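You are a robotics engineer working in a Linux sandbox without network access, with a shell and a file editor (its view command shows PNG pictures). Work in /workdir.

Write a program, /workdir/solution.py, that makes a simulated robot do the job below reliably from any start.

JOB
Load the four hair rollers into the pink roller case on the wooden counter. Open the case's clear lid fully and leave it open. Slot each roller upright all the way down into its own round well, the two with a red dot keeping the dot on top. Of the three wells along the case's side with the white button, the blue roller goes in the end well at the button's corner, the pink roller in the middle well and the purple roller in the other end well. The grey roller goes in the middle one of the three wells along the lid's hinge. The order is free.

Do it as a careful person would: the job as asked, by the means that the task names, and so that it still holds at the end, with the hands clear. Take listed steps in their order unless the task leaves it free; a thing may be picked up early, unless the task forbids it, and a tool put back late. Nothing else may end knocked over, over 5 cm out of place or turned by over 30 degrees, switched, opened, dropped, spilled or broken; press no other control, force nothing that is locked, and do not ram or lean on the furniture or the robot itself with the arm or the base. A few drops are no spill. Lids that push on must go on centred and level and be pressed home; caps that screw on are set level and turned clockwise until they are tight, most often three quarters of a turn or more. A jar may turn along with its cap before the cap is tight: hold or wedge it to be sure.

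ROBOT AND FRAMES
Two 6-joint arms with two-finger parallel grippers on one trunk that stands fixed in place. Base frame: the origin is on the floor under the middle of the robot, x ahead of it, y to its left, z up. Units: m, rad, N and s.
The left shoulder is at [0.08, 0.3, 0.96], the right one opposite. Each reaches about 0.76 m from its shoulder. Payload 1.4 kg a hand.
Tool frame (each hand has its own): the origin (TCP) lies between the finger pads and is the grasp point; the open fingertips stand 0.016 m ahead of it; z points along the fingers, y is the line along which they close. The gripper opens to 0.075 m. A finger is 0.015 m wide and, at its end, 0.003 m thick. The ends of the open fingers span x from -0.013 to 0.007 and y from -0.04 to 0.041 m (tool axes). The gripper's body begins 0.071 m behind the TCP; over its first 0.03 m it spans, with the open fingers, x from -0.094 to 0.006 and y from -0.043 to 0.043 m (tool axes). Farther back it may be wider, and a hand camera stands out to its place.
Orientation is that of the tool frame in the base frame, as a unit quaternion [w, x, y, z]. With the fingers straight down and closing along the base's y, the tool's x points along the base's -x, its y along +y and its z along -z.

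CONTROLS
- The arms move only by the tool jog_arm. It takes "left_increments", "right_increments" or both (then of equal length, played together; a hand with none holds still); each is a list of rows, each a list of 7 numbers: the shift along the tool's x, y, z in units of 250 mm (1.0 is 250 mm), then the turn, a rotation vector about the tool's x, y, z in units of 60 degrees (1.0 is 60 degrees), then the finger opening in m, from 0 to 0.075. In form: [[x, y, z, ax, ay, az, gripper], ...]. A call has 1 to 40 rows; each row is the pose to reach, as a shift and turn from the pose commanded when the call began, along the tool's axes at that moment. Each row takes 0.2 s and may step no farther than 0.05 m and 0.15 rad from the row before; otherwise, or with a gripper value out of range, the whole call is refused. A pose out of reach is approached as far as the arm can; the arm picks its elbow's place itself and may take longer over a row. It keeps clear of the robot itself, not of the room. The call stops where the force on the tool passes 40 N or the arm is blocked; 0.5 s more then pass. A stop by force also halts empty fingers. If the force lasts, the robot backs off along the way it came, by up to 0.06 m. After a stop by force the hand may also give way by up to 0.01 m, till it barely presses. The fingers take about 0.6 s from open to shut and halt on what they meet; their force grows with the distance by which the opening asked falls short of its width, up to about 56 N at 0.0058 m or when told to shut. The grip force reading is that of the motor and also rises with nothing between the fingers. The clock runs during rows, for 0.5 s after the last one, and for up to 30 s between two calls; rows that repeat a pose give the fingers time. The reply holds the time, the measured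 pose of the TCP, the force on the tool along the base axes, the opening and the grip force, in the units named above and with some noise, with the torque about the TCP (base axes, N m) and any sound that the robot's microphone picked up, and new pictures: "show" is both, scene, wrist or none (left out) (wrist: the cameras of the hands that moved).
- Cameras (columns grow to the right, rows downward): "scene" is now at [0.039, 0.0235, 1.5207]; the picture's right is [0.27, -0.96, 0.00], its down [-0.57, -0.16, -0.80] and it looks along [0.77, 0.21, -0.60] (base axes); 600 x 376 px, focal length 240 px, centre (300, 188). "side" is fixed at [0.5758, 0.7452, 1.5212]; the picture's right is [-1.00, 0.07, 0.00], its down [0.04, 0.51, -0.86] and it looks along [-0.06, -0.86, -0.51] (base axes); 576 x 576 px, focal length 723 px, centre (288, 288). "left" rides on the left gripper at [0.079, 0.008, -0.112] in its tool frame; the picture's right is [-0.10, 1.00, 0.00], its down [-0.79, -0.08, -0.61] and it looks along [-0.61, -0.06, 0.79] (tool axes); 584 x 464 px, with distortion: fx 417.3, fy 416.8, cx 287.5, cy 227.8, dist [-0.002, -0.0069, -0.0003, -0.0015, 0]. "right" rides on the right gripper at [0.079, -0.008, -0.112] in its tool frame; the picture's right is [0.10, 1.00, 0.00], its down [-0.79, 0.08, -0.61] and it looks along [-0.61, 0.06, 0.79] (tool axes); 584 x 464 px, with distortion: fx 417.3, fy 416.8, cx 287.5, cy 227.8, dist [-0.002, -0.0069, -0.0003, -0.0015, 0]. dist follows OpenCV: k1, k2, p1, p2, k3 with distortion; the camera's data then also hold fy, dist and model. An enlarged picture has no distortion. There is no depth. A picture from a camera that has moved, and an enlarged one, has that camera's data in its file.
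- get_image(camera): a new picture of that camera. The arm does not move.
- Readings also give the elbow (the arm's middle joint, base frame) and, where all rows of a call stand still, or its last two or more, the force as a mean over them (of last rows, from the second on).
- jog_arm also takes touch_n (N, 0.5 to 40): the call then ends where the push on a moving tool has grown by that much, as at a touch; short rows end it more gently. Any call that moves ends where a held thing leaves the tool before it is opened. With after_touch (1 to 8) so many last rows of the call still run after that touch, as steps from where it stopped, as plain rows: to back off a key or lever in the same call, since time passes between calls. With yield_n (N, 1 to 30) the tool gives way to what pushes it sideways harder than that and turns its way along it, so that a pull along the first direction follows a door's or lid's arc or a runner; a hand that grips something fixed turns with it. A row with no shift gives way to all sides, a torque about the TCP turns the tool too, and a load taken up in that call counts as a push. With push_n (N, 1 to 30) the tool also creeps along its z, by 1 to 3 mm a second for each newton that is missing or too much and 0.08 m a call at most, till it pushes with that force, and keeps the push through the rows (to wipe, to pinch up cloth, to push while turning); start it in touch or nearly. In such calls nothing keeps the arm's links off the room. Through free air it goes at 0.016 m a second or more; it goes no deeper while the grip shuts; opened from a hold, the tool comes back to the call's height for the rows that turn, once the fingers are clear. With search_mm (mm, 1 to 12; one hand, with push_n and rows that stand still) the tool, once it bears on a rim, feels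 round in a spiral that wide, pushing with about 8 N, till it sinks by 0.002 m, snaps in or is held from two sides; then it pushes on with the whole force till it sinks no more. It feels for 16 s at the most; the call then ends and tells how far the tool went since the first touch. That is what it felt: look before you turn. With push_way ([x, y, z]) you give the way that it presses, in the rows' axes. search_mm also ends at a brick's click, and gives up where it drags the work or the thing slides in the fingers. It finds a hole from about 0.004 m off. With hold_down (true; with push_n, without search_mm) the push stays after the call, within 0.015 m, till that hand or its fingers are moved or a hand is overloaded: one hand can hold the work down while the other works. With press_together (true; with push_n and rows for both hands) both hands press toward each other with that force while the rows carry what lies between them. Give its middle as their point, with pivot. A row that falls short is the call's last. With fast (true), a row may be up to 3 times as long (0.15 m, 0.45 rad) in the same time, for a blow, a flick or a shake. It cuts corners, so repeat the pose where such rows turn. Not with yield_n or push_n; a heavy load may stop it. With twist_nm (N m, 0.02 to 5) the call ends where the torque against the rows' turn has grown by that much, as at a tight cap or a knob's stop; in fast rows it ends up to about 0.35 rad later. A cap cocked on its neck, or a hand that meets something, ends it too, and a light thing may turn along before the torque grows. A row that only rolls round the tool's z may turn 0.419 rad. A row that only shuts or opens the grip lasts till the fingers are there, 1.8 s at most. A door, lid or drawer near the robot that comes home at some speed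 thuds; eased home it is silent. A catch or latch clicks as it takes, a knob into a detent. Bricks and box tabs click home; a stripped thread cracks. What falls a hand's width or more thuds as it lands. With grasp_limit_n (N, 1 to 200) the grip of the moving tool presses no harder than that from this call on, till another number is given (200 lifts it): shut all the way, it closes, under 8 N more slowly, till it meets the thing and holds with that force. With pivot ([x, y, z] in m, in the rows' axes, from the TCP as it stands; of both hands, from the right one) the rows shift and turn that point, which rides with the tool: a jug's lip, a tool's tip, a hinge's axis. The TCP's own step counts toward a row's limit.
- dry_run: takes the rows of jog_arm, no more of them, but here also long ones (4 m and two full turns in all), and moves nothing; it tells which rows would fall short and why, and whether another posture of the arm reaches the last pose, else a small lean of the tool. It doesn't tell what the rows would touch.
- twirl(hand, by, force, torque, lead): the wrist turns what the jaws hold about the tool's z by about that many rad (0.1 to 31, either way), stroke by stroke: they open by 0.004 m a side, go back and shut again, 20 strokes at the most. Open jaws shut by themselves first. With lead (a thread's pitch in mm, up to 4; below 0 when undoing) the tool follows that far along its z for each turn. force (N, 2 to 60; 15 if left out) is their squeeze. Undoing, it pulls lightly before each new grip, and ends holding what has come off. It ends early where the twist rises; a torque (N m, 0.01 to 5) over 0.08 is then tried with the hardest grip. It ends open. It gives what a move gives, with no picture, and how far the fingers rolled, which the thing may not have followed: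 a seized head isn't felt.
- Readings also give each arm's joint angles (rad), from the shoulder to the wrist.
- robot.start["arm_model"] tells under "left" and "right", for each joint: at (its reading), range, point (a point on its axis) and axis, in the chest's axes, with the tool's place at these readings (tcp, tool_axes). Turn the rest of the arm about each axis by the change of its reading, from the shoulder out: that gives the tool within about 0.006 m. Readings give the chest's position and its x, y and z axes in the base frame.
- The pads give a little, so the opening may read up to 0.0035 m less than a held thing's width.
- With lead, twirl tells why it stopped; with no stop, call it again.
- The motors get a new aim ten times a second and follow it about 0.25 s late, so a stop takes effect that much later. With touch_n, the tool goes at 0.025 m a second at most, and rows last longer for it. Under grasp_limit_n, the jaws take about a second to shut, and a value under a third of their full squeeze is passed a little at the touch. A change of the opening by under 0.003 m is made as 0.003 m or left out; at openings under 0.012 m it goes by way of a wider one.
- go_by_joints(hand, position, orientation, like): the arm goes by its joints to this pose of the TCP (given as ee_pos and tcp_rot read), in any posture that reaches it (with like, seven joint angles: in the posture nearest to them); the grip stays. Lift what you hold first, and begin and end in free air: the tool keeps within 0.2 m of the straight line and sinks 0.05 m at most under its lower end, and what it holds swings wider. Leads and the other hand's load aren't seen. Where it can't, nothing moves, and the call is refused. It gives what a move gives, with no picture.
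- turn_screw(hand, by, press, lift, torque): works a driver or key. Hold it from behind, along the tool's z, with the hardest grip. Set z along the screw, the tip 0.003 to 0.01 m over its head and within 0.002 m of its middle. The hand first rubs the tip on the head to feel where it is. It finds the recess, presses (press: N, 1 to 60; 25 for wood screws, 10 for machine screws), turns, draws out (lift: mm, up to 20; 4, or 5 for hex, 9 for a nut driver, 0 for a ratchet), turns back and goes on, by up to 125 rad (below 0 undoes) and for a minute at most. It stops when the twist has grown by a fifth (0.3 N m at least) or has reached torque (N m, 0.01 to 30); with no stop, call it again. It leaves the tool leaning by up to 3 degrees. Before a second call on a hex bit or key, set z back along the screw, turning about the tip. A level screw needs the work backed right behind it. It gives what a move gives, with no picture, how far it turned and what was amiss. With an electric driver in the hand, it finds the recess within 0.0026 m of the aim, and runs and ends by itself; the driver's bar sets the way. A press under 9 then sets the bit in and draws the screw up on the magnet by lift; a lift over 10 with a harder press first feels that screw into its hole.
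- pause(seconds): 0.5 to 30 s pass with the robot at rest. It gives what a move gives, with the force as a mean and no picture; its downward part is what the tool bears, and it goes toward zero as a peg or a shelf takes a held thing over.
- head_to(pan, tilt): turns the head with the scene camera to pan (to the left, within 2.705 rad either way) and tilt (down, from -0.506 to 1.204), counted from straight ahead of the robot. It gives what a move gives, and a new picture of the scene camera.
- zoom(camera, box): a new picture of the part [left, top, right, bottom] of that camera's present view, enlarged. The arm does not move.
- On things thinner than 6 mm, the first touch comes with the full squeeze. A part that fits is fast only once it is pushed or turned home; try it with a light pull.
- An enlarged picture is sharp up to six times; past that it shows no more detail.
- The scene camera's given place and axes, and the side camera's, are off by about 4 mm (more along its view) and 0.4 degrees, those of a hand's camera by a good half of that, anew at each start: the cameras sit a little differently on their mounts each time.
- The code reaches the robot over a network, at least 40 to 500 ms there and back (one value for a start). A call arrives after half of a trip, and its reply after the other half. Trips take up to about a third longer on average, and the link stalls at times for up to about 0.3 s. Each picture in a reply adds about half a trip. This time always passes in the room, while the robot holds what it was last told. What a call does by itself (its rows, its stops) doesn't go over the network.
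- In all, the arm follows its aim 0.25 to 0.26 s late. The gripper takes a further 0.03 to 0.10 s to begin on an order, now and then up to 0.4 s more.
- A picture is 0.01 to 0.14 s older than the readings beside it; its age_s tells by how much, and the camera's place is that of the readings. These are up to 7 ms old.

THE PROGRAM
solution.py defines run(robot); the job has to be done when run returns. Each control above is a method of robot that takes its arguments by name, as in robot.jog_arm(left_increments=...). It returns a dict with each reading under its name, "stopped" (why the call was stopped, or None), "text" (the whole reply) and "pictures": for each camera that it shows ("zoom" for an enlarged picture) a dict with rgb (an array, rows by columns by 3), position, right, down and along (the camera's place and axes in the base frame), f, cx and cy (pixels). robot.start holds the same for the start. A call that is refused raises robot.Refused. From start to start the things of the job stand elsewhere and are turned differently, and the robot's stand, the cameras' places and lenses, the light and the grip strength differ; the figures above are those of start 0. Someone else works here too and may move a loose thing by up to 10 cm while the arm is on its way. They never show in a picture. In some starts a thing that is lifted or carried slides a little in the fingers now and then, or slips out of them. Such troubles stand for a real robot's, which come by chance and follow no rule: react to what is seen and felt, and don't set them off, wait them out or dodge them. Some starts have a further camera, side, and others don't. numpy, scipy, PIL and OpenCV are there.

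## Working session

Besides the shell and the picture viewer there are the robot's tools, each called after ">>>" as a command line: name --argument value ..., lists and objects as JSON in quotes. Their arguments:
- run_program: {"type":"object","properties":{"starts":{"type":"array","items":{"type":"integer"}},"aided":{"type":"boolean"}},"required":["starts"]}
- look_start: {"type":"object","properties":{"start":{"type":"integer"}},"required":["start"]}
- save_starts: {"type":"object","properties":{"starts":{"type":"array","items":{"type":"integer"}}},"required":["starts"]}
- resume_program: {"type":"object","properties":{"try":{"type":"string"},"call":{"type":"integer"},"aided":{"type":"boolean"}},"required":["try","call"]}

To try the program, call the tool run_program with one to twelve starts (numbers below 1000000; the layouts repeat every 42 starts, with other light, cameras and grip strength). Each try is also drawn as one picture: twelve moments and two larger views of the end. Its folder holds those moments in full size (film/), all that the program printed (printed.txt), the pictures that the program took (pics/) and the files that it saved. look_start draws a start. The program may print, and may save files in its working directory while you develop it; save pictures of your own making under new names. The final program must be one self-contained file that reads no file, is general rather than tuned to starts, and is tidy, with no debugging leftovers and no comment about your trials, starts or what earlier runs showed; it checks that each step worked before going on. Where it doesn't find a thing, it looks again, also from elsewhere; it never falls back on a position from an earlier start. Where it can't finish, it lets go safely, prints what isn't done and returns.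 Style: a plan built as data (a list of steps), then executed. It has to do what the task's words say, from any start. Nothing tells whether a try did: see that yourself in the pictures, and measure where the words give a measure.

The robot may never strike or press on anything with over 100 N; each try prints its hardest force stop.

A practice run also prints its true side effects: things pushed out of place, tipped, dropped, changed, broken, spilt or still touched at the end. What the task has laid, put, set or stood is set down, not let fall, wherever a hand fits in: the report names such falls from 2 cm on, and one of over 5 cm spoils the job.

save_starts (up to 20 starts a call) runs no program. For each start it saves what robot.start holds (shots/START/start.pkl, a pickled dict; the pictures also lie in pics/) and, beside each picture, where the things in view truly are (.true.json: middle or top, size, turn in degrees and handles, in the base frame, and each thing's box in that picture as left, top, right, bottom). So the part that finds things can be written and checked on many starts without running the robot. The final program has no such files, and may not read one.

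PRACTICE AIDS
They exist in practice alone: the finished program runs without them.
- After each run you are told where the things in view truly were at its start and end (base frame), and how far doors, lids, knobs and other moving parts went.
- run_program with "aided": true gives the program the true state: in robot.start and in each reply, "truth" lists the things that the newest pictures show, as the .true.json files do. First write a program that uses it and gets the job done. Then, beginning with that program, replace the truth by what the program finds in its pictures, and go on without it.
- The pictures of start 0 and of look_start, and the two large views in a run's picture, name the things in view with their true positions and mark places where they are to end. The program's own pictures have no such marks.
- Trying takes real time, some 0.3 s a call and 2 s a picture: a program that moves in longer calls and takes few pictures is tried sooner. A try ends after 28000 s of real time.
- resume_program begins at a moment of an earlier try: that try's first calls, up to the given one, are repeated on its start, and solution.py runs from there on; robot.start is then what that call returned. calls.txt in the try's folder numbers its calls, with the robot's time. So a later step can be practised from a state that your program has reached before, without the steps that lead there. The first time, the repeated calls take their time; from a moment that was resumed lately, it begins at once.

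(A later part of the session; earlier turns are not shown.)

```bash
cd /workdir && cat src/d_plan.py
```

```text
# ---------------------------------------------------------------- room to move

GRIP_DEPTH, RELEASE = 0.013, 0.007
HOVER, BEYOND, NOD, TIP, VIEW_PITCH = 0.014, 0.0018, 0.045, np.radians(10.5), np.radians(60)
HOOKED, LID_OPEN = 58.0, 102.0


@dataclass
class World:
    """What is known of the counter; a roller that was not found has no pose."""
    case: Pose
    edge: float
    lid: float
    rollers: dict
    seated: frozenset

    def well(self, roller):
        return self.case.out([*roller.well, FLOOR])

    def loose(self):
        return [roller for roller in self.rollers if roller not in self.seated]

    def with_roller(self, roller, foot, seated):
        return replace(self, rollers={**self.rollers, roller: standing(foot)},
                       seated=self.seated | {roller} if seated else self.seated)

    def like(self, other):
        return (self.seated == other.seated and self.rollers.keys() == other.rollers.keys()
                and np.linalg.norm(self.case.p - other.case.p) < 0.006
                and np.digitize(self.lid, [HOOKED, LID_OPEN]) == np.digitize(other.lid, [HOOKED, LID_OPEN])
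                and all(np.linalg.norm(self.rollers[roller].p - other.rollers[roller].p) < 0.01 for roller in self.loose()))

    def counter(self):
        return Solid(Pose(np.array([self.edge + 1, 0, self.case.p[2] - 1]), np.eye(3)), np.ones(3))

    def fixtures(self):
        frames = [self.case] * len(CASE_BOXES) + [lid_frame(self.case, self.lid)] * len(LID_BOXES)
        return [self.counter()] + [Solid(Pose(frame.out(middle), frame.R), np.array(half))
                                   for frame, (middle, half) in zip(frames, CASE_BOXES + LID_BOXES)]

    def others(self, roller=None):
        return [Solid(pose, np.array([other.radius, LENGTH / 2])) for other, pose in self.rollers.items() if other != roller]

    def hidden_below(self, pose):
        """The height under which a well may hide a roller that is in or above the case."""
        return self.case.p[2] + RIM + 0.003 if pose.p[2] > self.case.p[2] + RIM - 0.005 else -np.inf

    def bare_spots(self, roller):
        spots = grid(self.edge + np.arange(0, 0.37, 0.002), self.case.p[1] + span(0.6, 0.002), [self.case.p[2]])
        return spots[Solid(self.case, np.array(CASE_BOXES[0][1])).distance(spots) > roller.radius - 0.003]

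    def free_spots(self, roller, near):
        """Places along the counter's edge with room around them, the best first."""
        spots = grid([self.edge + 0.05], self.case.p[1] + span(0.24, 0.04), [self.case.p[2]])
        room = np.min([solid.distance(spots) for solid in self.others(roller)] + [np.full(len(spots), 0.1)], 0)
        worth = room + 0.3 * np.minimum(np.abs(spots[:, 1] - self.case.p[1]), 0.16) - 0.2 * np.abs(spots[:, 1] - near[1])
        return [spots[i] for i in np.argsort(-worth) if room[i] > 0.05]

    def aloft(self, pose, load=None):
        """The nearest pose in the free space that lies above all rollers and in front of the case."""
        points, radii = hand_shape(OPEN, load)
        local = self.case.into(pose.out(points))
        way = unit(self.case.R.T @ pose.R[:, 2] * [1, 1, 0] + [0.3, 0, 0])
        back = way / max(way[0], 0.3) * max((local[:, 0] + radii).max() + 0.085, 0)
        return pose.shifted(max(0.08 - (local[:, 2] - radii).min(), 0) * UP - self.case.R @ back)


@dataclass
class Load:
    """A roller and its pose in the tool's frame. If it isn't to be stood up, up is the tool's direction that stays on top."""
    roller: Roller
    pose: Pose
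    up: np.ndarray = None

    def put(self, spot, azimuth):
        """The tool's pose that rests the roller on a spot, with the fingers pointing towards an azimuth."""
        R = along_axis(spot, self.pose.R[:, 2] if self.up is None else self.up).R.T
        R = turn((np.radians(azimuth) - np.arctan2(R[1, 2], R[0, 2])) * UP) @ R
        axis = R @ self.pose.R[:, 2]
        height = LENGTH / 2 * abs(axis[2]) + self.roller.radius * np.hypot(*axis[:2])
        return Pose(spot + height * UP - R @ self.pose.p, R)

    def opening(self, room=0.0):
        return 2 * (self.roller.radius + room)

    def fills(self, gap):
        return -0.0065 < gap - self.opening() < 0.003


@dataclass
class Solid:
    """A box with three half sizes, or a cylinder with a radius and a half length."""
    pose: Pose
    half: np.ndarray

    def distance(self, points):
        local = np.abs(self.pose.into(points))
        if len(self.half) == 2:
            local = np.stack([np.hypot(local[..., 0], local[..., 1]), local[..., 2]], -1)
        beyond = local - self.half
        return np.linalg.norm(np.maximum(beyond, 0), axis=-1) + np.minimum(beyond.max(-1), 0)


@cache
def gripper_shape(opening):
    """Balls that cover the fingers, the gripper's body, and the camera on its stalk: x, y, z, radius."""
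    balls = []
    for behind, side, across, outward in itertools.product((0, 0.008, 0.018, 0.03, 0.045, 0.06, 0.075), (-1, 1), (0, 0.5, 1), (0, 1)):
        balls.append([0.005 - across * (0.0105 + 0.84 * behind), side * (opening / 2 + outward * (0.003 + 0.4 * behind)),
                      0.016 - behind, 0])
    balls += [[x, y, z, 0.01] for x, y, z in itertools.product((-0.004, -0.044, -0.084), span(0.05, 0.025), (-0.07, -0.1))]
    balls += [[-0.04, 0, z, 0.045] for z in (-0.13, -0.18)]
    balls += [[x, 0, -0.09 - 0.3 * x, 0.009] for x in (0.02, 0.035, 0.05, 0.065)]
    return np.array(balls + [[0.086, y, -0.121, 0.015] for y in (-0.008, 0.008)])


def hand_shape(opening, load=None):
    """Points and radii in the tool's frame."""
    balls = gripper_shape(round(opening, 3))
    if load:
        skin = load.pose.out([load.roller.radius * heading(angle) + height * UP
                              for angle in range(0, 360, 45) for height in span(LENGTH / 2, LENGTH / 4)])
        balls = np.r_[balls, np.c_[skin, np.zeros(len(skin))]]
    return balls[:, :3], balls[:, 3]


def tightness(room):
    return np.inf if room < 0.003 else 4 * np.exp((0.003 - room) / 0.004)


class Route:
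    """Ways of one hand, each given as (poses, opening, load), and what they cost among obstacles."""

    def __init__(self, hand, *ways):
        self.hand, self.ways, self.known = hand, ways, {}
        poses = [pose for way in ways for pose in way[0]]
        spare = min(hand.spare_reach(pose) for pose in poses)
        self.strain = np.inf if spare < RESERVE else 4 * np.exp((RESERVE - spare) / 0.005)
        self.strain += 0.5 * (hand.joints_for(poses[-1])[0][4] - hand.model.at[4]) ** 2

    @cached_property
    def swept(self):
        parts = []
        for poses, opening, load in self.ways:
            points, radii = hand_shape(opening, load)
            steps = poses[:1] + [pose for a, b in zip(poses, poses[1:]) for pose in between(a, b, 0.012, 0.1)]
            parts += [np.c_[pose.out(points), radii] for pose in steps]
        return np.concatenate(parts)

    def cost(self, solids):
        total = self.strain
        for solid in solids:
            if np.isfinite(total):
                key = solid.pose.p.tobytes() + solid.pose.R.tobytes()
                    self.known[key] = tightness((solid.distance(self.swept[:, :3]) - self.swept[:, 3]).min())
                total += self.known[key]
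        return total


# ---------------------------------------------------------------- the hand's ways

def grasp(roller, pose, pitch, azimuth=0.0):
    """A roller taken near its upper end; one that has fallen over is taken nearer to the fingertips."""
    R = tool_axes(azimuth, pitch)
    return Load(roller, Pose((LENGTH / 2 - GRIP_DEPTH) * UP - (0.005 if stands(pose) else 0.01) * R[:, 2], R).inverse())


def finger_room(pose):
    return 0.014 if stands(pose) else 0.008


def standing_off(pose, distance=0.045):
    return pose.shifted(-distance * pose.R[:, 2])


def way_in(world, pose, load=None, back=0.0):
    """From the free space to a pose: level at first, then steeply down."""
    high = world.aloft(pose, load)
    over = pose.shifted((high.p[2] - pose.p[2]) * UP - back * unit(pose.R[:, 2] * [1, 1, 0] + 1e-9))
    return [world.aloft(over, load), over, pose]


def way_up(world, tool, load):
    """With a load from the counter or out of a well into the free space."""
    on_case = np.isfinite(world.hidden_below(tool @ load.pose))
    return way_in(world, tool.shifted((0.012 + DEPTH * on_case) * UP), load, 0.02)[::-1]


def picking(world, hand, pose, load):
    """The way to a roller, and the way up with it."""
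    tool = pose @ load.pose.inverse()
    return Route(hand, (way_in(world, standing_off(tool)) + [tool], load.opening(finger_room(pose)), None),
                 (way_up(world, tool, load), load.opening(), load))


def seating(hand, load, well, azimuth):
    """Poses on the way into a well: nodding if the camera can't see it otherwise, hovering, and on its floor.

    The roller is tipped so that its edge nearest the arm is lowest, and it meets the rim a little beyond the middle.
    """
    outward = heading(hand.azimuth_to(well))

    def tipped(foot, tip):
        return swung(load.put(foot, azimuth), np.r_[0, 0, 0, tip * np.cross(outward, UP)], foot)

    entry, floors = tipped(well + DEPTH * UP + BEYOND * outward, TIP), [tipped(well, share * TIP) for share in (0.2, 0.45, 0.7)]
    floor = next((pose for pose in floors if hand.spare_reach(pose) > 0.016), floors[-1])
    nod = 1.5 * max(np.arccos(-entry.R[2, 2]) - VIEW_PITCH, 0)
    return hand.swivelled(entry, HOVER + 0.005, nod or -NOD), hand.swivelled(entry, HOVER, -NOD), floor


def placing(world, hand, load, spot, azimuth):
    """The way to just above a spot on the counter or in a well, down on to it, and away with open fingers."""
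    if spot[2] - world.case.p[2] > FLOOR / 2:
        nodding, hover, tool = seating(hand, load, spot, azimuth)
        way = way_in(world, nodding, load) + [hover]
    else:
        tool = load.put(spot, azimuth)
        way = way_in(world, tool.shifted(HOVER * UP), load, 0.03)
    return Route(hand, (way, load.opening(), load), ([way[-1], tool], load.opening(), None),
                 ([tool] + way_in(world, standing_off(tool, 0.035))[::-1], load.opening(RELEASE), None))


def hook_pose(case, angle, style, back=0.0):
    """The open hand on its side, its lower fingertip in the corner under the lid's tab, or back from it and lower."""
    azimuth, pitch, roll = style
    R = case.R @ tool_axes(azimuth, pitch + 0.2 * angle, roll)
    tip = lid_frame(case, angle).out([-0.129 + 0.00004 * angle - back, 0, -0.049 if back else -0.043])
    return Pose(tip - R @ [0, -np.sign(R[2, 1]) * OPEN / 2, 0.016], R)


def push_pose(case, angle, style):
    """The shut hand, with the fingers' sloping backs against the lid's free edge."""
    azimuth, across = style
    R = case.R @ tool_axes(azimuth, 85 + 0.25 * (angle - 65))
    return Pose(lid_frame(case, angle).out([-0.128, across, -0.072]) - R @ [-0.0223, 0, -0.004], R)


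def hooking(world, hand, style):
    arc = [hook_pose(world.case, angle, style) for angle in np.linspace(world.lid, 76, 6)]
    return Route(hand, (way_in(world, hook_pose(world.case, world.lid, style, 0.029)) + arc, OPEN, None))


def pushing(world, hand, style):
    arc = [push_pose(world.case, angle, style) for angle in np.linspace(world.lid - 10, LID_STOP + 1, 4)]
    return Route(hand, ([arc[0].shifted(-0.09 * world.case.R[:, 0])] + arc, 0.0, None))


# ---------------------------------------------------------------- planning

@dataclass
class Step:
    """One step of a plan: what a hand does, and the world as it should be afterwards."""
    action: str
    hand: Hand
    details: tuple
    outcome: World


def cheapest(options):
    return min(options, key=itemgetter(0), default=(np.inf, None))


class Planner:
    """Chooses hands, grasps and the order, and sets rollers aside that are in the way or can't be seated as they are."""
    # The angles between the fingers and a roller's axis that are tried; below zero the camera is at its upper end.
    SEATING = (42, 46, 49, 52, 55, 58, 61, 63, 65, 67, 69, 71, 73, 76)
    SHIFTING = (30, 38, 46, 54)
    RIGHTING = (30, 45, 55, 65, 75, 85, 95, 105, -35, -45, -55, -65, -75, -85)
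    TURNING = (35, 45, 55, 65, 115, 125, 135, -45, -55, -65, -115, -125, -135, -145)
    SHIFT_COST, UNDONE_COST = 3.5, 100.0

    def __init__(self, hands):
        self.hands, self.routes = hands, {}

    def pick(self, world, hand, roller, pitch):
        """The cost of taking a roller, with its pose and how it then lies in the fingers."""
        found = world.rollers[roller]
        key = ("pick", hand.side, roller, pitch, found.p.tobytes())
        if key not in self.routes:
            self.routes[key] = []
            outward = heading(hand.azimuth_to(found.p))
            for pose in [found] if roller.dotted or stands(found) else [found, flipped(found)]:
                for azimuth in np.degrees(np.arctan2(pose.R[2, 1], pose.R[2, 0])) + np.arange(0, 360, 12):
                    load = grasp(roller, pose, pitch, azimuth)
                    tool = pose @ load.pose.inverse()
                    ahead = tool.R[:, 2] @ outward > 0.6 * np.hypot(*tool.R[:2, 2])
                    if (ahead or not stands(pose)) and hand.spare_reach(tool) > 0:
                        self.routes[key].append((picking(world, hand, pose, load), (pose, load)))
        solids = world.fixtures() + world.others(roller)
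        return cheapest((route.cost(solids), grip) for route, grip in self.routes[key])

    def place(self, world, hand, load, spot):
        """The cost of putting a load on a spot, with the fingers' azimuth. If it is laid down, its top should face the arm."""
        key = ("place", hand.side, load.roller, np.r_[load.pose.p, load.pose.R[:, 2]].round(3).tobytes(), str(load.up), spot.tobytes())
        if key not in self.routes:
            self.routes[key] = []
            ahead = hand.azimuth_to(spot)
            for azimuth in ahead + (span(40, 8) if load.pose.R[0, 2] < 0 and load.up is None else span(144, 12)):
                tool = load.put(spot, azimuth)
                if hand.spare_reach(tool) > -0.03:
                    away = tool.R @ load.pose.R[:, 2] @ heading(ahead)
                    self.routes[key].append((placing(world, hand, load, spot, azimuth), 10 * away, azimuth))
        solids = world.fixtures() + world.others(load.roller)
        return cheapest((route.cost(solids) + away, azimuth) for route, away, azimuth in self.routes[key])

    def carry(self, world, roller, spot, seat=False):
        """The cheapest step that stands a roller on a spot, with its cost."""
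        pose, best = world.rollers[roller], (np.inf, None)
        pitches = self.SEATING if seat else self.SHIFTING if stands(pose) else self.RIGHTING
        for hand, pitch in itertools.product(self.hands, pitches):
            there = self.place(world, hand, grasp(roller, pose, pitch), spot)[0]
            there += (abs(pitch) - 46) ** 2 / 600 + seat * max(pitch - 67, 0) ** 2 / 25
            if there < best[0]:
                here, grip = self.pick(world, hand, roller, pitch)
                if here + there < best[0]:
                    best = (here + there, Step("seat" if seat else "set_aside", hand, (*grip, spot),
                                               world.with_roller(roller, spot, seat)))
        return best

    def turn_round(self, world, roller, spot):
        """The cheapest step that lays a fallen roller down where and how it can be stood up, with its cost."""
        options = []
        for hand, pitch in itertools.product(self.hands, self.TURNING):
            here, grip = self.pick(world, hand, roller, pitch)
            if np.isfinite(here):
                pose, load = grip
                load = replace(load, up=load.pose.R @ unit(pose.R[2] * [1, 1, 0]))
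                options.append((here + self.place(world, hand, load, spot)[0], Step("set_aside", hand, (pose, load, spot), world)))
        return cheapest(options)

    def lid_step(self, world):
        if world.lid < HOOKED:
            styles = [(hand, (-12 * hand.outward, pitch, roll)) for hand in self.hands for pitch, roll in grid((58, 52), (90, -90))]
            action, way, angle = "hook_lid", hooking, 73.0
        else:
            styles = [(hand, (-12 * hand.outward, 0.05 * hand.outward)) for hand in self.hands]
            action, way, angle = "push_lid", pushing, LID_STOP
        solids, outcome = [world.counter()] + world.others(), replace(world, lid=angle)
        return cheapest((way(world, hand, style).cost(solids), Step(action, hand, (style,), outcome)) for hand, style in styles)

    def loading(self, world, known):
        """The cheapest steps that open the lid and seat as many rollers as can be, with their cost."""
        key = (world.lid, world.seated)
        if key not in known:
            if world.lid < LID_OPEN:
                firsts = [self.lid_step(world)]
            else:
                firsts = [self.carry(world, roller, world.well(roller), True)
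                          for roller in world.loose() if stands(world.rollers[roller])]
            options = [(self.UNDONE_COST * (len(world.loose()) + (world.lid < LID_OPEN)), [])]
            for cost, step in firsts:
                if np.isfinite(cost):
                    more, steps = self.loading(step.outcome, known)
                    options.append((cost + more, [step] + steps))
            known[key] = cheapest(options)
        return known[key]

    def arranging(self, world, shifts):
        """The same, with up to so many rollers set aside beforehand."""
        best = self.loading(world, {})
        if best[0] > 3 * self.SHIFT_COST and shifts:
            firsts = [self.carry(world, roller, spot) for roller in world.loose()
                      for spot in world.free_spots(roller, world.rollers[roller].p)[:3]]
            for depth, (cost, step) in itertools.product(range(shifts), sorted(firsts, key=itemgetter(0))):
                if cost + self.SHIFT_COST < best[0] and (depth == 0 or best[0] > self.UNDONE_COST):
                    more, steps = self.arranging(step.outcome, depth)
                    best = cheapest([best, (cost + self.SHIFT_COST + more, [step] + steps)])
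        return best

    def plan(self, world):
        """The list of steps that is left to do. A roller that has fallen over is seen to before anything else."""
        fallen = [roller for roller in world.loose() if not stands(world.rollers[roller])]
        for rescue in (self.carry, self.turn_round):
            cost, step = cheapest(rescue(world, roller, spot) for roller in fallen
                                  for spot in world.free_spots(roller, world.case.p)[:4])
            if np.isfinite(cost):
                return [step]
        return self.arranging(world, 2)[1]
```

```bash
cd /workdir && cat src/e_job.py
```

```text
# ---------------------------------------------------------------- the head camera

class Head:
    """Surveys the counter with the head camera, and with the cameras of the parked hands where that isn't enough."""
    GAZES = [(0.0, 0.75), (0.45, 0.75), (-0.45, 0.75), (0.0, 0.5)]
    LIKELY, SURE = 0.55, 0.75

    def __init__(self, robot, hands):
        self.robot, self.hands, self.wide = robot, hands, None

    def close_up(self, points):
        pixels = self.wide.project(np.asarray(points))
        size = np.array([self.wide.width, self.wide.height])
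        box = size * np.clip((np.ptp(pixels, axis=0) / size).max(), 1 / 6, 1)
        corner = np.clip((pixels.min(0) + pixels.max(0) - box) / 2, 0, size - box)
        reply = self.robot.zoom(camera="scene", box=[round(v) for v in (*corner, *(corner + box))])
        return Picture(reply["pictures"]["zoom"], self.wide.white)

    def view_of_case(self, case):
        return self.close_up(case.out([[-0.09, -0.12, 0], [-0.09, 0.12, 0], [0.07, 0, 0.275]]))

    def view_of_counter(self, case, aside=0.0):
        return self.close_up(case.p + grid([-0.3, 0.1], [aside - 0.36, aside + 0.33], [0, LENGTH]))

    def find_case(self, level):
        """Try the large pink patches in one view after another; level is roughly the counter's height."""
        for pan, tilt in self.GAZES:
            self.wide = Picture(self.robot.head_to(pan=pan, tilt=tilt)["pictures"]["scene"])
            pink = cv2.morphologyEx((self.wide.likeness(PINK) > 0.5).astype(np.uint8), cv2.MORPH_CLOSE, np.ones((5, 5)))
            _, _, stats, middles = cv2.connectedComponentsWithStats(pink)
            patches = [middle for middle, area in zip(middles[1:], stats[1:, cv2.CC_STAT_AREA]) if area > 250]
            for middle in sorted(patches, key=lambda middle: abs(middle[0] - self.wide.centre[0]))[:3]:
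                guess = Pose(self.wide.on_level(middle, level + RIM) - RIM * UP, np.eye(3))
                picture = self.view_of_case(guess)
                spread = np.diag([0.05, 0.05, 0.0, 0, 0, 0.1])
                spread[:3, 2] = 0.03 * unit(picture.pose.p - guess.p)
                case, rims = fit_case(picture, guess, spread, guess.p, grid([0], [0], span(3, 1), [0], [0], span(4.8, 0.8)), 90)
                if rims.mean() > 0.45:
                    return case
        raise Failed("the roller case was not found")

    def follow_case(self, case, lift):
        """A close view of the case, its pose and the rims that show. Its height is left open by about lift."""
        for _ in range(2):
            picture = self.view_of_case(case)
            seen, rims = fit_case(picture, case, np.diag([0.01, 0.01, lift, 0, 0, 0.05]), case.p,
                                  grid([0], [0], [0], [0], [0], span(6, 1)), 150)
            if rims.mean() > 0.3 and np.linalg.norm(seen.p - case.p) < 0.03:
                return picture, seen, rims
            case = seen if rims.mean() > 0.3 else self.find_case(case.p[2])
        raise Failed("the wells of the roller case were not seen")

    @staticmethod
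    def find_edge(picture, case):
        """How far ahead the counter's front edge lies: the wood begins with its darker front, then comes the bright top."""
        ahead = np.arange(0.3, case.p[0] - 0.09, 0.001)
        log = sample(picture.log, picture.project(grid(ahead, case.p[1] + span(0.2, 0.01), [case.p[2]]))).reshape(len(ahead), -1, 3)
        warmth = np.median(log[..., 0] - log[..., 2], 1)
        wood = 12 + np.convolve(warmth, np.repeat([1, -1], 12), "valid").argmax()
        light = np.median(log[..., 0], 1)[wood + 5:wood + 40]
        return ahead[wood + 7 + (light[4:] - light[:-4]).argmax()]

    @staticmethod
    def hides_rims(picture, case, rims, roller, pose):
        """Whether the rims are missing from the picture where this roller would hide them."""
        points = case.out(rim_curves()[0])[:, None]
        sights = points + unit(picture.pose.p - points) * np.arange(0.002, 0.09, 0.002)[:, None]
        hidden = Solid(pose, np.array([roller.radius, LENGTH / 2])).distance(sights).min(1) < -0.003
        return hidden.sum() > 4 and rims[hidden].mean() < 0.6

    @staticmethod
    def seated_pose(picture, world, roller):
        """The roller's pose if it stands on the floor of its well, the right way up."""
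        well = standing(world.well(roller))
        above = world.hidden_below(well) + 0.003
        pose, share = fit_roller(picture, roller, well, np.diag([0.004, 0.004, 0.0005, 0.01, 0.01, 0]),
                                 grid(span(2, 0.4), span(2, 0.4), [0], [0], [0], [0]), above)
        marks, red = end_marks(picture, roller, pose)
        score = outline_scores(picture, roller, [pose.p], [UP], above)[0]
        inside = np.linalg.norm(pose.p - well.p) < WELL_RADIUS - roller.radius + 0.003
        NOTE("seated?", roller.name, share, score, marks, red, (pose.p - well.p) * 1000)
        return pose if inside and share > 0.45 and score > 0.3 and marks > 0.3 and (red > 0.45 or not roller.dotted) else None

    def on_counter(self, picture, world, roller):
        """Places on the counter where the roller may be, with their scores after a closer look."""
        spots = world.bare_spots(roller)
        finds = sorted((find(picture, roller, spots) for find in (find_standing, find_lying)), key=itemgetter(0), reverse=True)
        for score, pose in finds:
            if score > 0.4:
                close = picture if "dist" in picture.data else self.close_up([pose.p])
                near = spots[np.linalg.norm((spots - pose.p)[:, :2], axis=1) < 0.03]
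                (upright, first), (fallen, second) = find_standing(close, roller, near), find_lying(close, roller, near)
                NOTE("close", roller.name, score, pose.p, "upright", upright, "fallen", fallen)
                yield (upright, first) if upright > fallen - 0.06 else (fallen, second)

    def sightings(self, world, roller, overview, case_view, rims):
        """Scores and poses for a loose roller: in the middle of the counter, on the case, then from elsewhere."""
        yield from self.on_counter(overview, world, roller)
        score, pose = find_askew(case_view, roller, world.case)
        NOTE("askew", roller.name, score, pose and (pose.p, pose.R[:, 2]))
        if score > self.LIKELY and self.hides_rims(case_view, world.case, rims, roller, pose):
            yield score, pose
        for hand in self.hands:
            yield from self.on_counter(self.view_of_counter(world.case, 0.35 * hand.outward), world, roller)
            yield from self.on_counter(hand.look(), world, roller)

    def loose_pose(self, world, roller, last, overview, *case_data):
        if last is not None and stands(last):
            spots = world.bare_spots(roller)
            score, pose = find_standing(overview, roller, spots[np.linalg.norm((spots - last.p)[:, :2], axis=1) < 0.008])
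            if score > self.LIKELY and stands(pose) and np.linalg.norm(pose.p - last.p) < 0.004:
                return pose
        best = (self.LIKELY, None)
        for sighting in self.sightings(world, roller, overview, *case_data):
            best = max(best, sighting, key=itemgetter(0))
            if best[0] > self.SURE:
                break
        NOTE("found", roller.name, best[0], best[1] and (best[1].p, best[1].R[:, 2]))
        return best[1]

    def survey(self, before=None):
        if before:
            picture, case, rims = self.follow_case(before.case, 0.0002)
        else:
            picture, case, rims = self.follow_case(self.find_case(COUNTER_HEIGHT), 0.01)
        overview = self.view_of_counter(case)
        world = World(case, before.edge if before else self.find_edge(overview, case), lid_angle(picture, case), {}, frozenset())
        NOTE("survey", case.p, turn_vector(case.R)[2], rims.mean(), "lid", world.lid, "edge", world.edge)
        for roller in ROLLERS:
            filled = self.hides_rims(picture, case, rims, roller, standing(world.well(roller)))
            pose = self.seated_pose(picture, world, roller) if filled else None
            if pose:
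                world.seated |= {roller}
            pose = pose or self.loose_pose(world, roller, before and before.rollers.get(roller), overview, picture, rims)
            if pose:
                world.rollers[roller] = pose
        return world

    def check_unmoved(self, world):
        """Before a hand goes down: whatever the head camera can still see has to be where it was."""
        picture = self.view_of_counter(world.case)
        self.check_case(picture, world)
        for roller in world.loose():
            self.check_stays(picture, world, roller, 0.72)

    @staticmethod
    def check_case(picture, world):
        near, far = (fit_case(picture, world.case, np.diag([0.03, 0.03, 0.0002, 0, 0, 0.05]), world.case.p, [np.zeros(6)], shift)
                     for shift in (4, 100))
        NOTE("unmoved", near[1].mean(), far[1].mean(), (far[0].p - world.case.p) * 1000)
        if far[1].mean() > near[1].mean() + 0.2:
            raise Failed("the case was moved")

    @staticmethod
    def check_stays(picture, world, roller, least):
        known = world.rollers[roller]
        score, pose = (find_standing if stands(known) else find_lying)(picture, roller, world.bare_spots(roller))
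        NOTE("stays", roller.name, score, pose and (pose.p - known.p) * 1000)
        if score > least and np.linalg.norm(pose.p - known.p) > 0.015:
            raise Failed(f"the {roller.name} roller was moved")


# ---------------------------------------------------------------- doing the steps

class Worker:
    """Carries out one step of a plan."""
    GRIP_FORCE = 40

    def __init__(self, hand, head, world):
        self.hand, self.head, self.world = hand, head, world
        self.case, self.load = world.case, None

    def travel(self, pose, opening=None):
        """Through the free space to a pose in it."""
        start, end = self.hand.joints, self.hand.joints_for(pose)[0]
        stops = np.linspace(start, end, 2 + int(np.abs(end - start).max() / 0.5))[1:-1]
        self.hand.move(*[self.world.aloft(self.hand.true_pose(joints), self.load) for joints in stops], pose, opening=opening)

    def approach(self, pose, opening):
        first, *rest = way_in(self.world, pose)
        self.travel(first, opening)
        self.head.check_unmoved(self.world)
        self.hand.move(*rest, step=0.015)

    def see_case(self, picture, shift, turn_size, least):
        """Bring the case's pose into line with this hand's picture of it; tells whether enough of its rims showed."""
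        reach = round(3 * shift * picture.pixels_per_metre(self.case.p))
        case, rims = fit_case(picture, self.case, np.diag([shift] * 3 + [turn_size] * 3), self.hand.pose.p, [np.zeros(6)], reach)
        NOTE("see_case", rims.mean(), (case.p - self.world.case.p) * 1000, np.degrees(turn_vector(case.R @ self.world.case.R.T)))
        if rims.mean() > least:
            self.case = case
        return rims.mean() > least

    def calibrate(self):
        hand, case, side = self.hand, self.world.case, self.hand.outward
        for offset, azimuth, pitch, roll in [((-0.19, 0.12, 0.18), -22, 38, 0), ((-0.21, -0.02, 0.15), 5, 45, 0),
                                             ((-0.13, 0.03, 0.15), -25, 50, 25), ((-0.11, 0.04, 0.135), -23, 58, 0)]:
            hand.move(Pose(case.p + np.multiply(offset, [1, side, 1]), tool_axes(side * azimuth, pitch, side * roll)))
            picture = hand.look()
            spread = np.diag([0.01] * 3 + [0.05] * 3) * (0.5 if hand.fixes else 1)
            spread[:3, :3], spread[3:, 3:] = spread[0, 0] * picture.pose.R, spread[3, 3] * picture.pose.R
            trials = grid([0], [0], span(1.2, 0.6), [0], [0], span(2, 0.5))
            seen, rims = fit_case(picture, case, spread, picture.pose.p, trials, 25 if hand.fixes else 80)
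            NOTE("fix", rims.mean(), (seen.p - case.p) * 1000)
            if rims.mean() > 0.4:
                hand.learn(case @ seen.inverse() @ picture.pose)
        NOTE("errors", hand.errors * 1000)
        if len(hand.fixes) < 3:
            raise Failed(f"the {hand.side} hand camera did not see the wells")

    # -- the lid

    def swing(self, pose_at, angle, end, inward=0.0):
        """Lead the lid along its arc, leaning into it by as much as the soft arm falls behind, and inward at first."""
        lead = np.r_[inward * self.case.R[:, 0], 0, 0, 0]
        for _ in range(25):
            goal = min(angle + (6 if angle < 15 else 12), end)
            self.hand.move(*[pose_at(a).nudged(lead) for a in np.linspace(angle, goal, 4)[1:]], step=0.006, touching=True)
            lead += 0.7 * pose_at(goal).minus(self.hand.pose)
            angle = min(np.arange(-15, end + 10, 0.5), key=lambda a: np.linalg.norm(pose_at(a).p - self.hand.pose.p))
            NOTE("swing", goal, angle, lead * 1000)
            if angle > end - 1.2:
                return
            if np.linalg.norm(lead[:3]) > 0.09:
                break
        raise Failed("the lid did not follow")

    def hook_lid(self, style):
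        self.approach(hook_pose(self.case, self.world.lid, style, 0.029), OPEN)
        if not self.see_case(self.hand.look(), 0.004, 0.012, 0.25):
            raise Failed("the case was not where it had been")
        self.hand.settle(hook_pose(self.case, self.world.lid, style, 0.019))
        self.hand.move(hook_pose(self.case, self.world.lid, style, 0.0005), step=0.005, touching=True)
        self.swing(lambda angle: hook_pose(self.case, angle, style), self.world.lid, 76, 0.0065)

    def push_lid(self, style):
        first = push_pose(self.case, self.world.lid - 10, style)
        self.hand.move(first.shifted(-0.09 * self.case.R[:, 0]), opening=0.0)
        self.head.check_unmoved(self.world)
        self.hand.move(first, step=0.015)
        self.swing(lambda angle: push_pose(self.case, angle, style), self.world.lid - 10, LID_STOP + 1.5)

    # -- taking a roller and putting it down

    def see_loose(self, roller, expected, limit):
        picture = self.hand.look()
        spread = np.diag([0.005] * 3 + [0.02 if stands(expected) else 0.08] * 3)
        spread[:3, :3] = 0.005 * picture.pose.R
        steps = span(limit / 0.005, 0.4)
        pose, share = fit_roller(picture, roller, expected, spread, grid(steps, steps, steps[::2], [0], [0], [0]),
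                                 self.world.hidden_below(expected))
        NOTE("see_loose", roller.name, share, (pose.p - expected.p) * 1000, np.degrees(turn_vector(pose.R @ expected.R.T)))
        if share > 0.45:
            return Pose(pose.p, expected.R) if stands(expected) else pose
        self.head.check_stays(picture, self.world, roller, 0.55)
        return expected

    def see_load(self, picture):
        """Follow how the roller lies in the fingers."""
        roller, tool = self.load.roller, self.hand.pose
        if not self.load.fills(self.hand.gap):
            raise Failed(f"the {roller.name} roller slipped")
        expected = tool @ self.load.pose
        above = self.world.hidden_below(expected)
        spread = np.zeros((6, 6))
        spread[:3, :3], spread[3:, 3:] = tool.R * [0.004, 0.002, 0.004], tool.R * [0.015, 0.1, 0.015]
        pose, share = fit_roller(picture, roller, expected, spread, (), above)
        trust = np.clip((share - 0.4) / 0.45, 0, 1)
        if share < 0.7:
            trials = grid(span(5, 0.5), [0], span(4, 0.5), [0], span(3.6, 0.6), [0])
            slid, better = fit_roller(picture, roller, expected, spread, trials, above)
            if better > max(share + 0.12, 0.4):
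                pose, trust = slid, 1.0
        NOTE("see_held", share, trust, tool.into(pose.p) * 1000, np.degrees(np.arctan2(*-(tool.R.T @ pose.R)[::2, 2])))
        self.load = replace(self.load, pose=tool.inverse() @ expected.nudged(trust * pose.minus(expected)))

    def pick(self, pose, load):
        hand, roller, tool = self.hand, load.roller, load.pose.inverse()
        self.approach(standing_off(pose @ tool), load.opening(finger_room(pose)))
        pose = self.see_loose(roller, pose, 0.016)
        hand.settle(standing_off(pose @ tool, 0.035), 0.005 if stands(pose) else 0.003)
        for _ in range(3):
            hand.move(pose @ tool, step=0.008)
            hand.settle(pose @ tool)
            pose = self.see_loose(roller, pose, 0.008)
            if np.linalg.norm(hand.pose.into(pose.p) - load.pose.p) < 0.0035:
                break
        load = replace(load, pose=Pose(hand.pose.into(pose.p) * [1, 0, 1], load.pose.R))
        hand.grip(0.0, grasp_limit_n=self.GRIP_FORCE)
        NOTE("gap", hand.gap * 1000)
        self.load = load
        if not load.fills(hand.gap):
            self.release()
            raise Failed(f"the {roller.name} roller was missed")
        hand.move(*way_up(self.world, hand.pose, load), step=0.015)
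        self.see_load(hand.look())

    def best_azimuth(self, spot):
        return Planner([self.hand]).place(self.world, self.hand, self.load, spot)

    def release(self):
        self.hand.grip(self.load.opening(RELEASE))
        self.load = None
        self.hand.move(standing_off(self.hand.pose, 0.035), step=0.008)

    def set_down(self, spots):
        """Put the roller on the first spot that can be reached: as planned, or else the way it hangs in the fingers."""
        hand = self.hand
        for up, spot in itertools.product([self.load.up, hand.pose.R[2]], spots):
            self.load = replace(self.load, up=up)
            cost, azimuth = self.best_azimuth(spot)
            if np.isfinite(cost):
                first, *rest = way_in(self.world, self.load.put(spot + HOVER * UP, azimuth), self.load, 0.03)
                self.travel(first)
                hand.move(*rest, step=0.015)
                self.see_load(hand.look())
                hand.move(self.load.put(spot + 0.006 * UP, azimuth), self.load.put(spot - 0.006 * UP, azimuth), step=0.004, touching=True)
                return self.release()
        raise Failed(f"there is no place to set the {self.load.roller.name} roller down")

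    def set_aside(self, pose, load, spot):
        self.pick(pose, load)
        self.set_down([spot] + self.world.free_spots(load.roller, spot))

    # -- seating a roller

    def well(self):
        return self.case.out([*self.load.roller.well, FLOOR])

    def offset(self, turns=0.0):
        """How far the held roller's lower end lies beyond the middle of its well, beside it, and above its floor."""
        outward = heading(self.hand.azimuth_to(self.well()))
        foot = (self.hand.true_pose(self.hand.joints + turns, self.hand.slack) @ self.load.pose).out(-LENGTH / 2 * UP)
        return np.array([outward, np.cross(UP, outward), UP]) @ (foot - self.well())

    def tip(self):
        """How far the held roller leans towards the arm."""
        return -np.arcsin((self.hand.pose @ self.load.pose).R[:, 2] @ heading(self.hand.azimuth_to(self.well())))

    def turns_to(self, joint, axis, value):
        """The turn of one joint that brings one of the three offsets to a value."""
        return 0.01 * joint * (value - self.offset()[axis]) / (self.offset(0.01 * joint) - self.offset())[axis]

    def line_up(self):
        """Get to a place from which a nod of the wrist alone brings the roller on to the well's mouth.

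        The shoulder's last move has to be downward: its friction then keeps the roller from riding up on the rim.
        """
        hand, joints = self.hand, [BASE, SHOULDER, WRIST]
        for tries in range(8):
            picture = hand.look()
            if np.arccos(-hand.pose.R[2, 2]) < VIEW_PITCH + 0.14:
                self.see_case(picture, 0.003, 0.008, 0.15)
            self.see_load(picture)
            base, shoulder, wrist = least_squares(lambda x: 1000 * (self.offset(x @ joints) - [BEYOND, 0, DEPTH]), np.zeros(3)).x
            NOTE("foot", "base", base * 700, "shoulder", shoulder * 700, "wrist", wrist * 1000)
            play = 0.0023 + 0.0002 * tries + 0.4 * (WELL_RADIUS - self.load.roller.radius - 0.001)
            turns = base * BASE * (abs(base) > 0.57 * play) + (wrist - NOD) * WRIST * (abs(wrist - NOD) > NOD / 2)
            rising = hand.lead @ SHOULDER < 0
            if shoulder > play:
                turns += (shoulder + 0.004 * rising - 0.006 * (abs(wrist - NOD) > 2 * NOD)) * SHOULDER
            elif shoulder < -2 * play or rising:
                turns += (shoulder - (0.008 if rising else 0.014)) * SHOULDER
            if not turns.any():
                return abs(self.tip() - NOD - TIP) < 0.7 * TIP
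            hand.nudge(turns)
        return False

    def sink(self, height, push):
        """Bear down by steps, wiggling sideways, till the roller's lower end is at this height."""
        for wiggle in (0.0, 0.012, 0.018):
            if self.offset()[2] > height:
                self.hand.press(push + wiggle * BASE, -2 * wiggle * BASE, wiggle * BASE)
                NOTE("foot", "sink")

    def enter(self, floor):
        """Nod the roller's low edge into the well until the rim has guided the rest in, then lower it to the floor."""
        hand, inside = self.hand, DEPTH - 0.008
        free = hand.trailing - hand.joints
        for _ in range(12):
            beyond, _, height = self.offset()
            held_back = (hand.trailing - hand.joints - free) @ WRIST
            if height > inside and held_back < (0.085 if beyond > 0 else 0.055):
                hand.press((0.025 if held_back < 0.04 else 0.018) * WRIST)
                NOTE("foot", "draw", (hand.trailing - hand.joints - free) * 1000)
        self.sink(inside, 0.013 * SHOULDER)
        if self.offset()[2] < DEPTH - 0.003:
            hand.move(floor, step=0.004, touching=True)
            NOTE("foot", "floor")
        if self.offset()[2] < inside + 0.002:
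            self.sink(0.005, 0.008 * SHOULDER + 0.02 * WRIST)
        hand.press(hand.joints + free - hand.trailing)
        self.see_load(hand.look())
        NOTE("foot", "entered", np.degrees(self.tip()))
        return self.offset()[2] < inside + 0.0015 and abs(self.tip()) < 1.7 * TIP

    def seat(self, pose, load, well):
        hand = self.hand
        self.pick(pose, load)
        for attempt in range(5):
            cost, azimuth = self.best_azimuth(well)
            NOTE("azimuth", cost, azimuth)
            if not np.isfinite(cost):
                raise Failed(f"the {load.roller.name} roller can't reach its well as it lies in the fingers")

            def poses():
                return seating(hand, self.load, self.well(), azimuth)

            if attempt == 0:
                self.travel(way_in(self.world, poses()[0], self.load)[0])
                picture = hand.look()
                if not self.see_case(picture, 0.004, 0.012, 0.25):
                    self.head.check_case(self.head.view_of_counter(self.case), self.world)
                self.see_load(picture)
                NOTE("foot")
                hand.move(*way_in(self.world, poses()[0], self.load)[1:], step=0.012)
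                NOTE("TRIALS", self, poses)
            else:
                hand.move(poses()[0], step=0.006)
            if self.line_up():
                if self.enter(poses()[2]):
                    return self.release()
                hand.nudge(self.turns_to(SHOULDER, 2, DEPTH + HOVER + 0.004), touching=True)
        raise Failed(f"the {load.roller.name} roller did not go into its well")

    def withdraw(self):
        """Put down what the hand still holds, and take the hand out of the way."""
        hand = self.hand
        if self.load and hand.gap > self.load.roller.radius:
            hand.move(*way_up(self.world, hand.pose, self.load), step=0.01)
            self.set_down(self.world.free_spots(self.load.roller, hand.pose.p))
        self.load = None
        hand.move(*way_in(self.world, standing_off(hand.pose, 0.01))[::-1], step=0.015)
        self.travel(hand.parking, OPEN)


# ---------------------------------------------------------------- the job

def attempt(robot, action, *details):
    """Run one action; tells whether it went well, and prints why not."""
    try:
        action(*details)
        return True
    except (Failed, robot.Refused) as trouble:
        print(trouble)
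        NOTE("FAILED", trouble)
        return False


def work(robot, hands, head, worlds):
    """Plan and carry out steps until none is left. Each survey is added to worlds."""
    for _ in range(16):
        world = worlds[-1]
        plan = [Step("calibrate", hand, (), world) for hand in hands if len(hand.fixes) < 3] or Planner(hands).plan(world)
        NOTE("PLAN", plan)
        if not plan:
            return
        for step in plan:
            worker = Worker(step.hand, head, worlds[-1])
            NOTE("STEP", [step])
            attempt(robot, getattr(worker, step.action), *step.details)
            if not any(attempt(robot, worker.withdraw) for _ in range(3)):
                raise Failed(f"the {step.hand.side} hand could not get clear")
            worlds.append(head.survey(worlds[-1]))
            if not worlds[-1].like(step.outcome):
                break


def run(robot):
    hands = [Hand(robot, side) for side in ("left", "right")]
    head, worlds = Head(robot, hands), []
    for hand in hands:
        attempt(robot, hand.move, hand.parking)
    if attempt(robot, lambda: worlds.append(head.survey())):
        attempt(robot, work, robot, hands, head, worlds)
    undone = [f"the {roller.name} roller is not in its well" for roller in ROLLERS if not worlds or roller not in worlds[-1].seated]
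    if not worlds or worlds[-1].lid < LID_OPEN:
        undone.append("the lid is not fully open")
    print("Not done: " + "; ".join(undone) if undone else "Done: the lid is open and all four rollers are in their wells")
```

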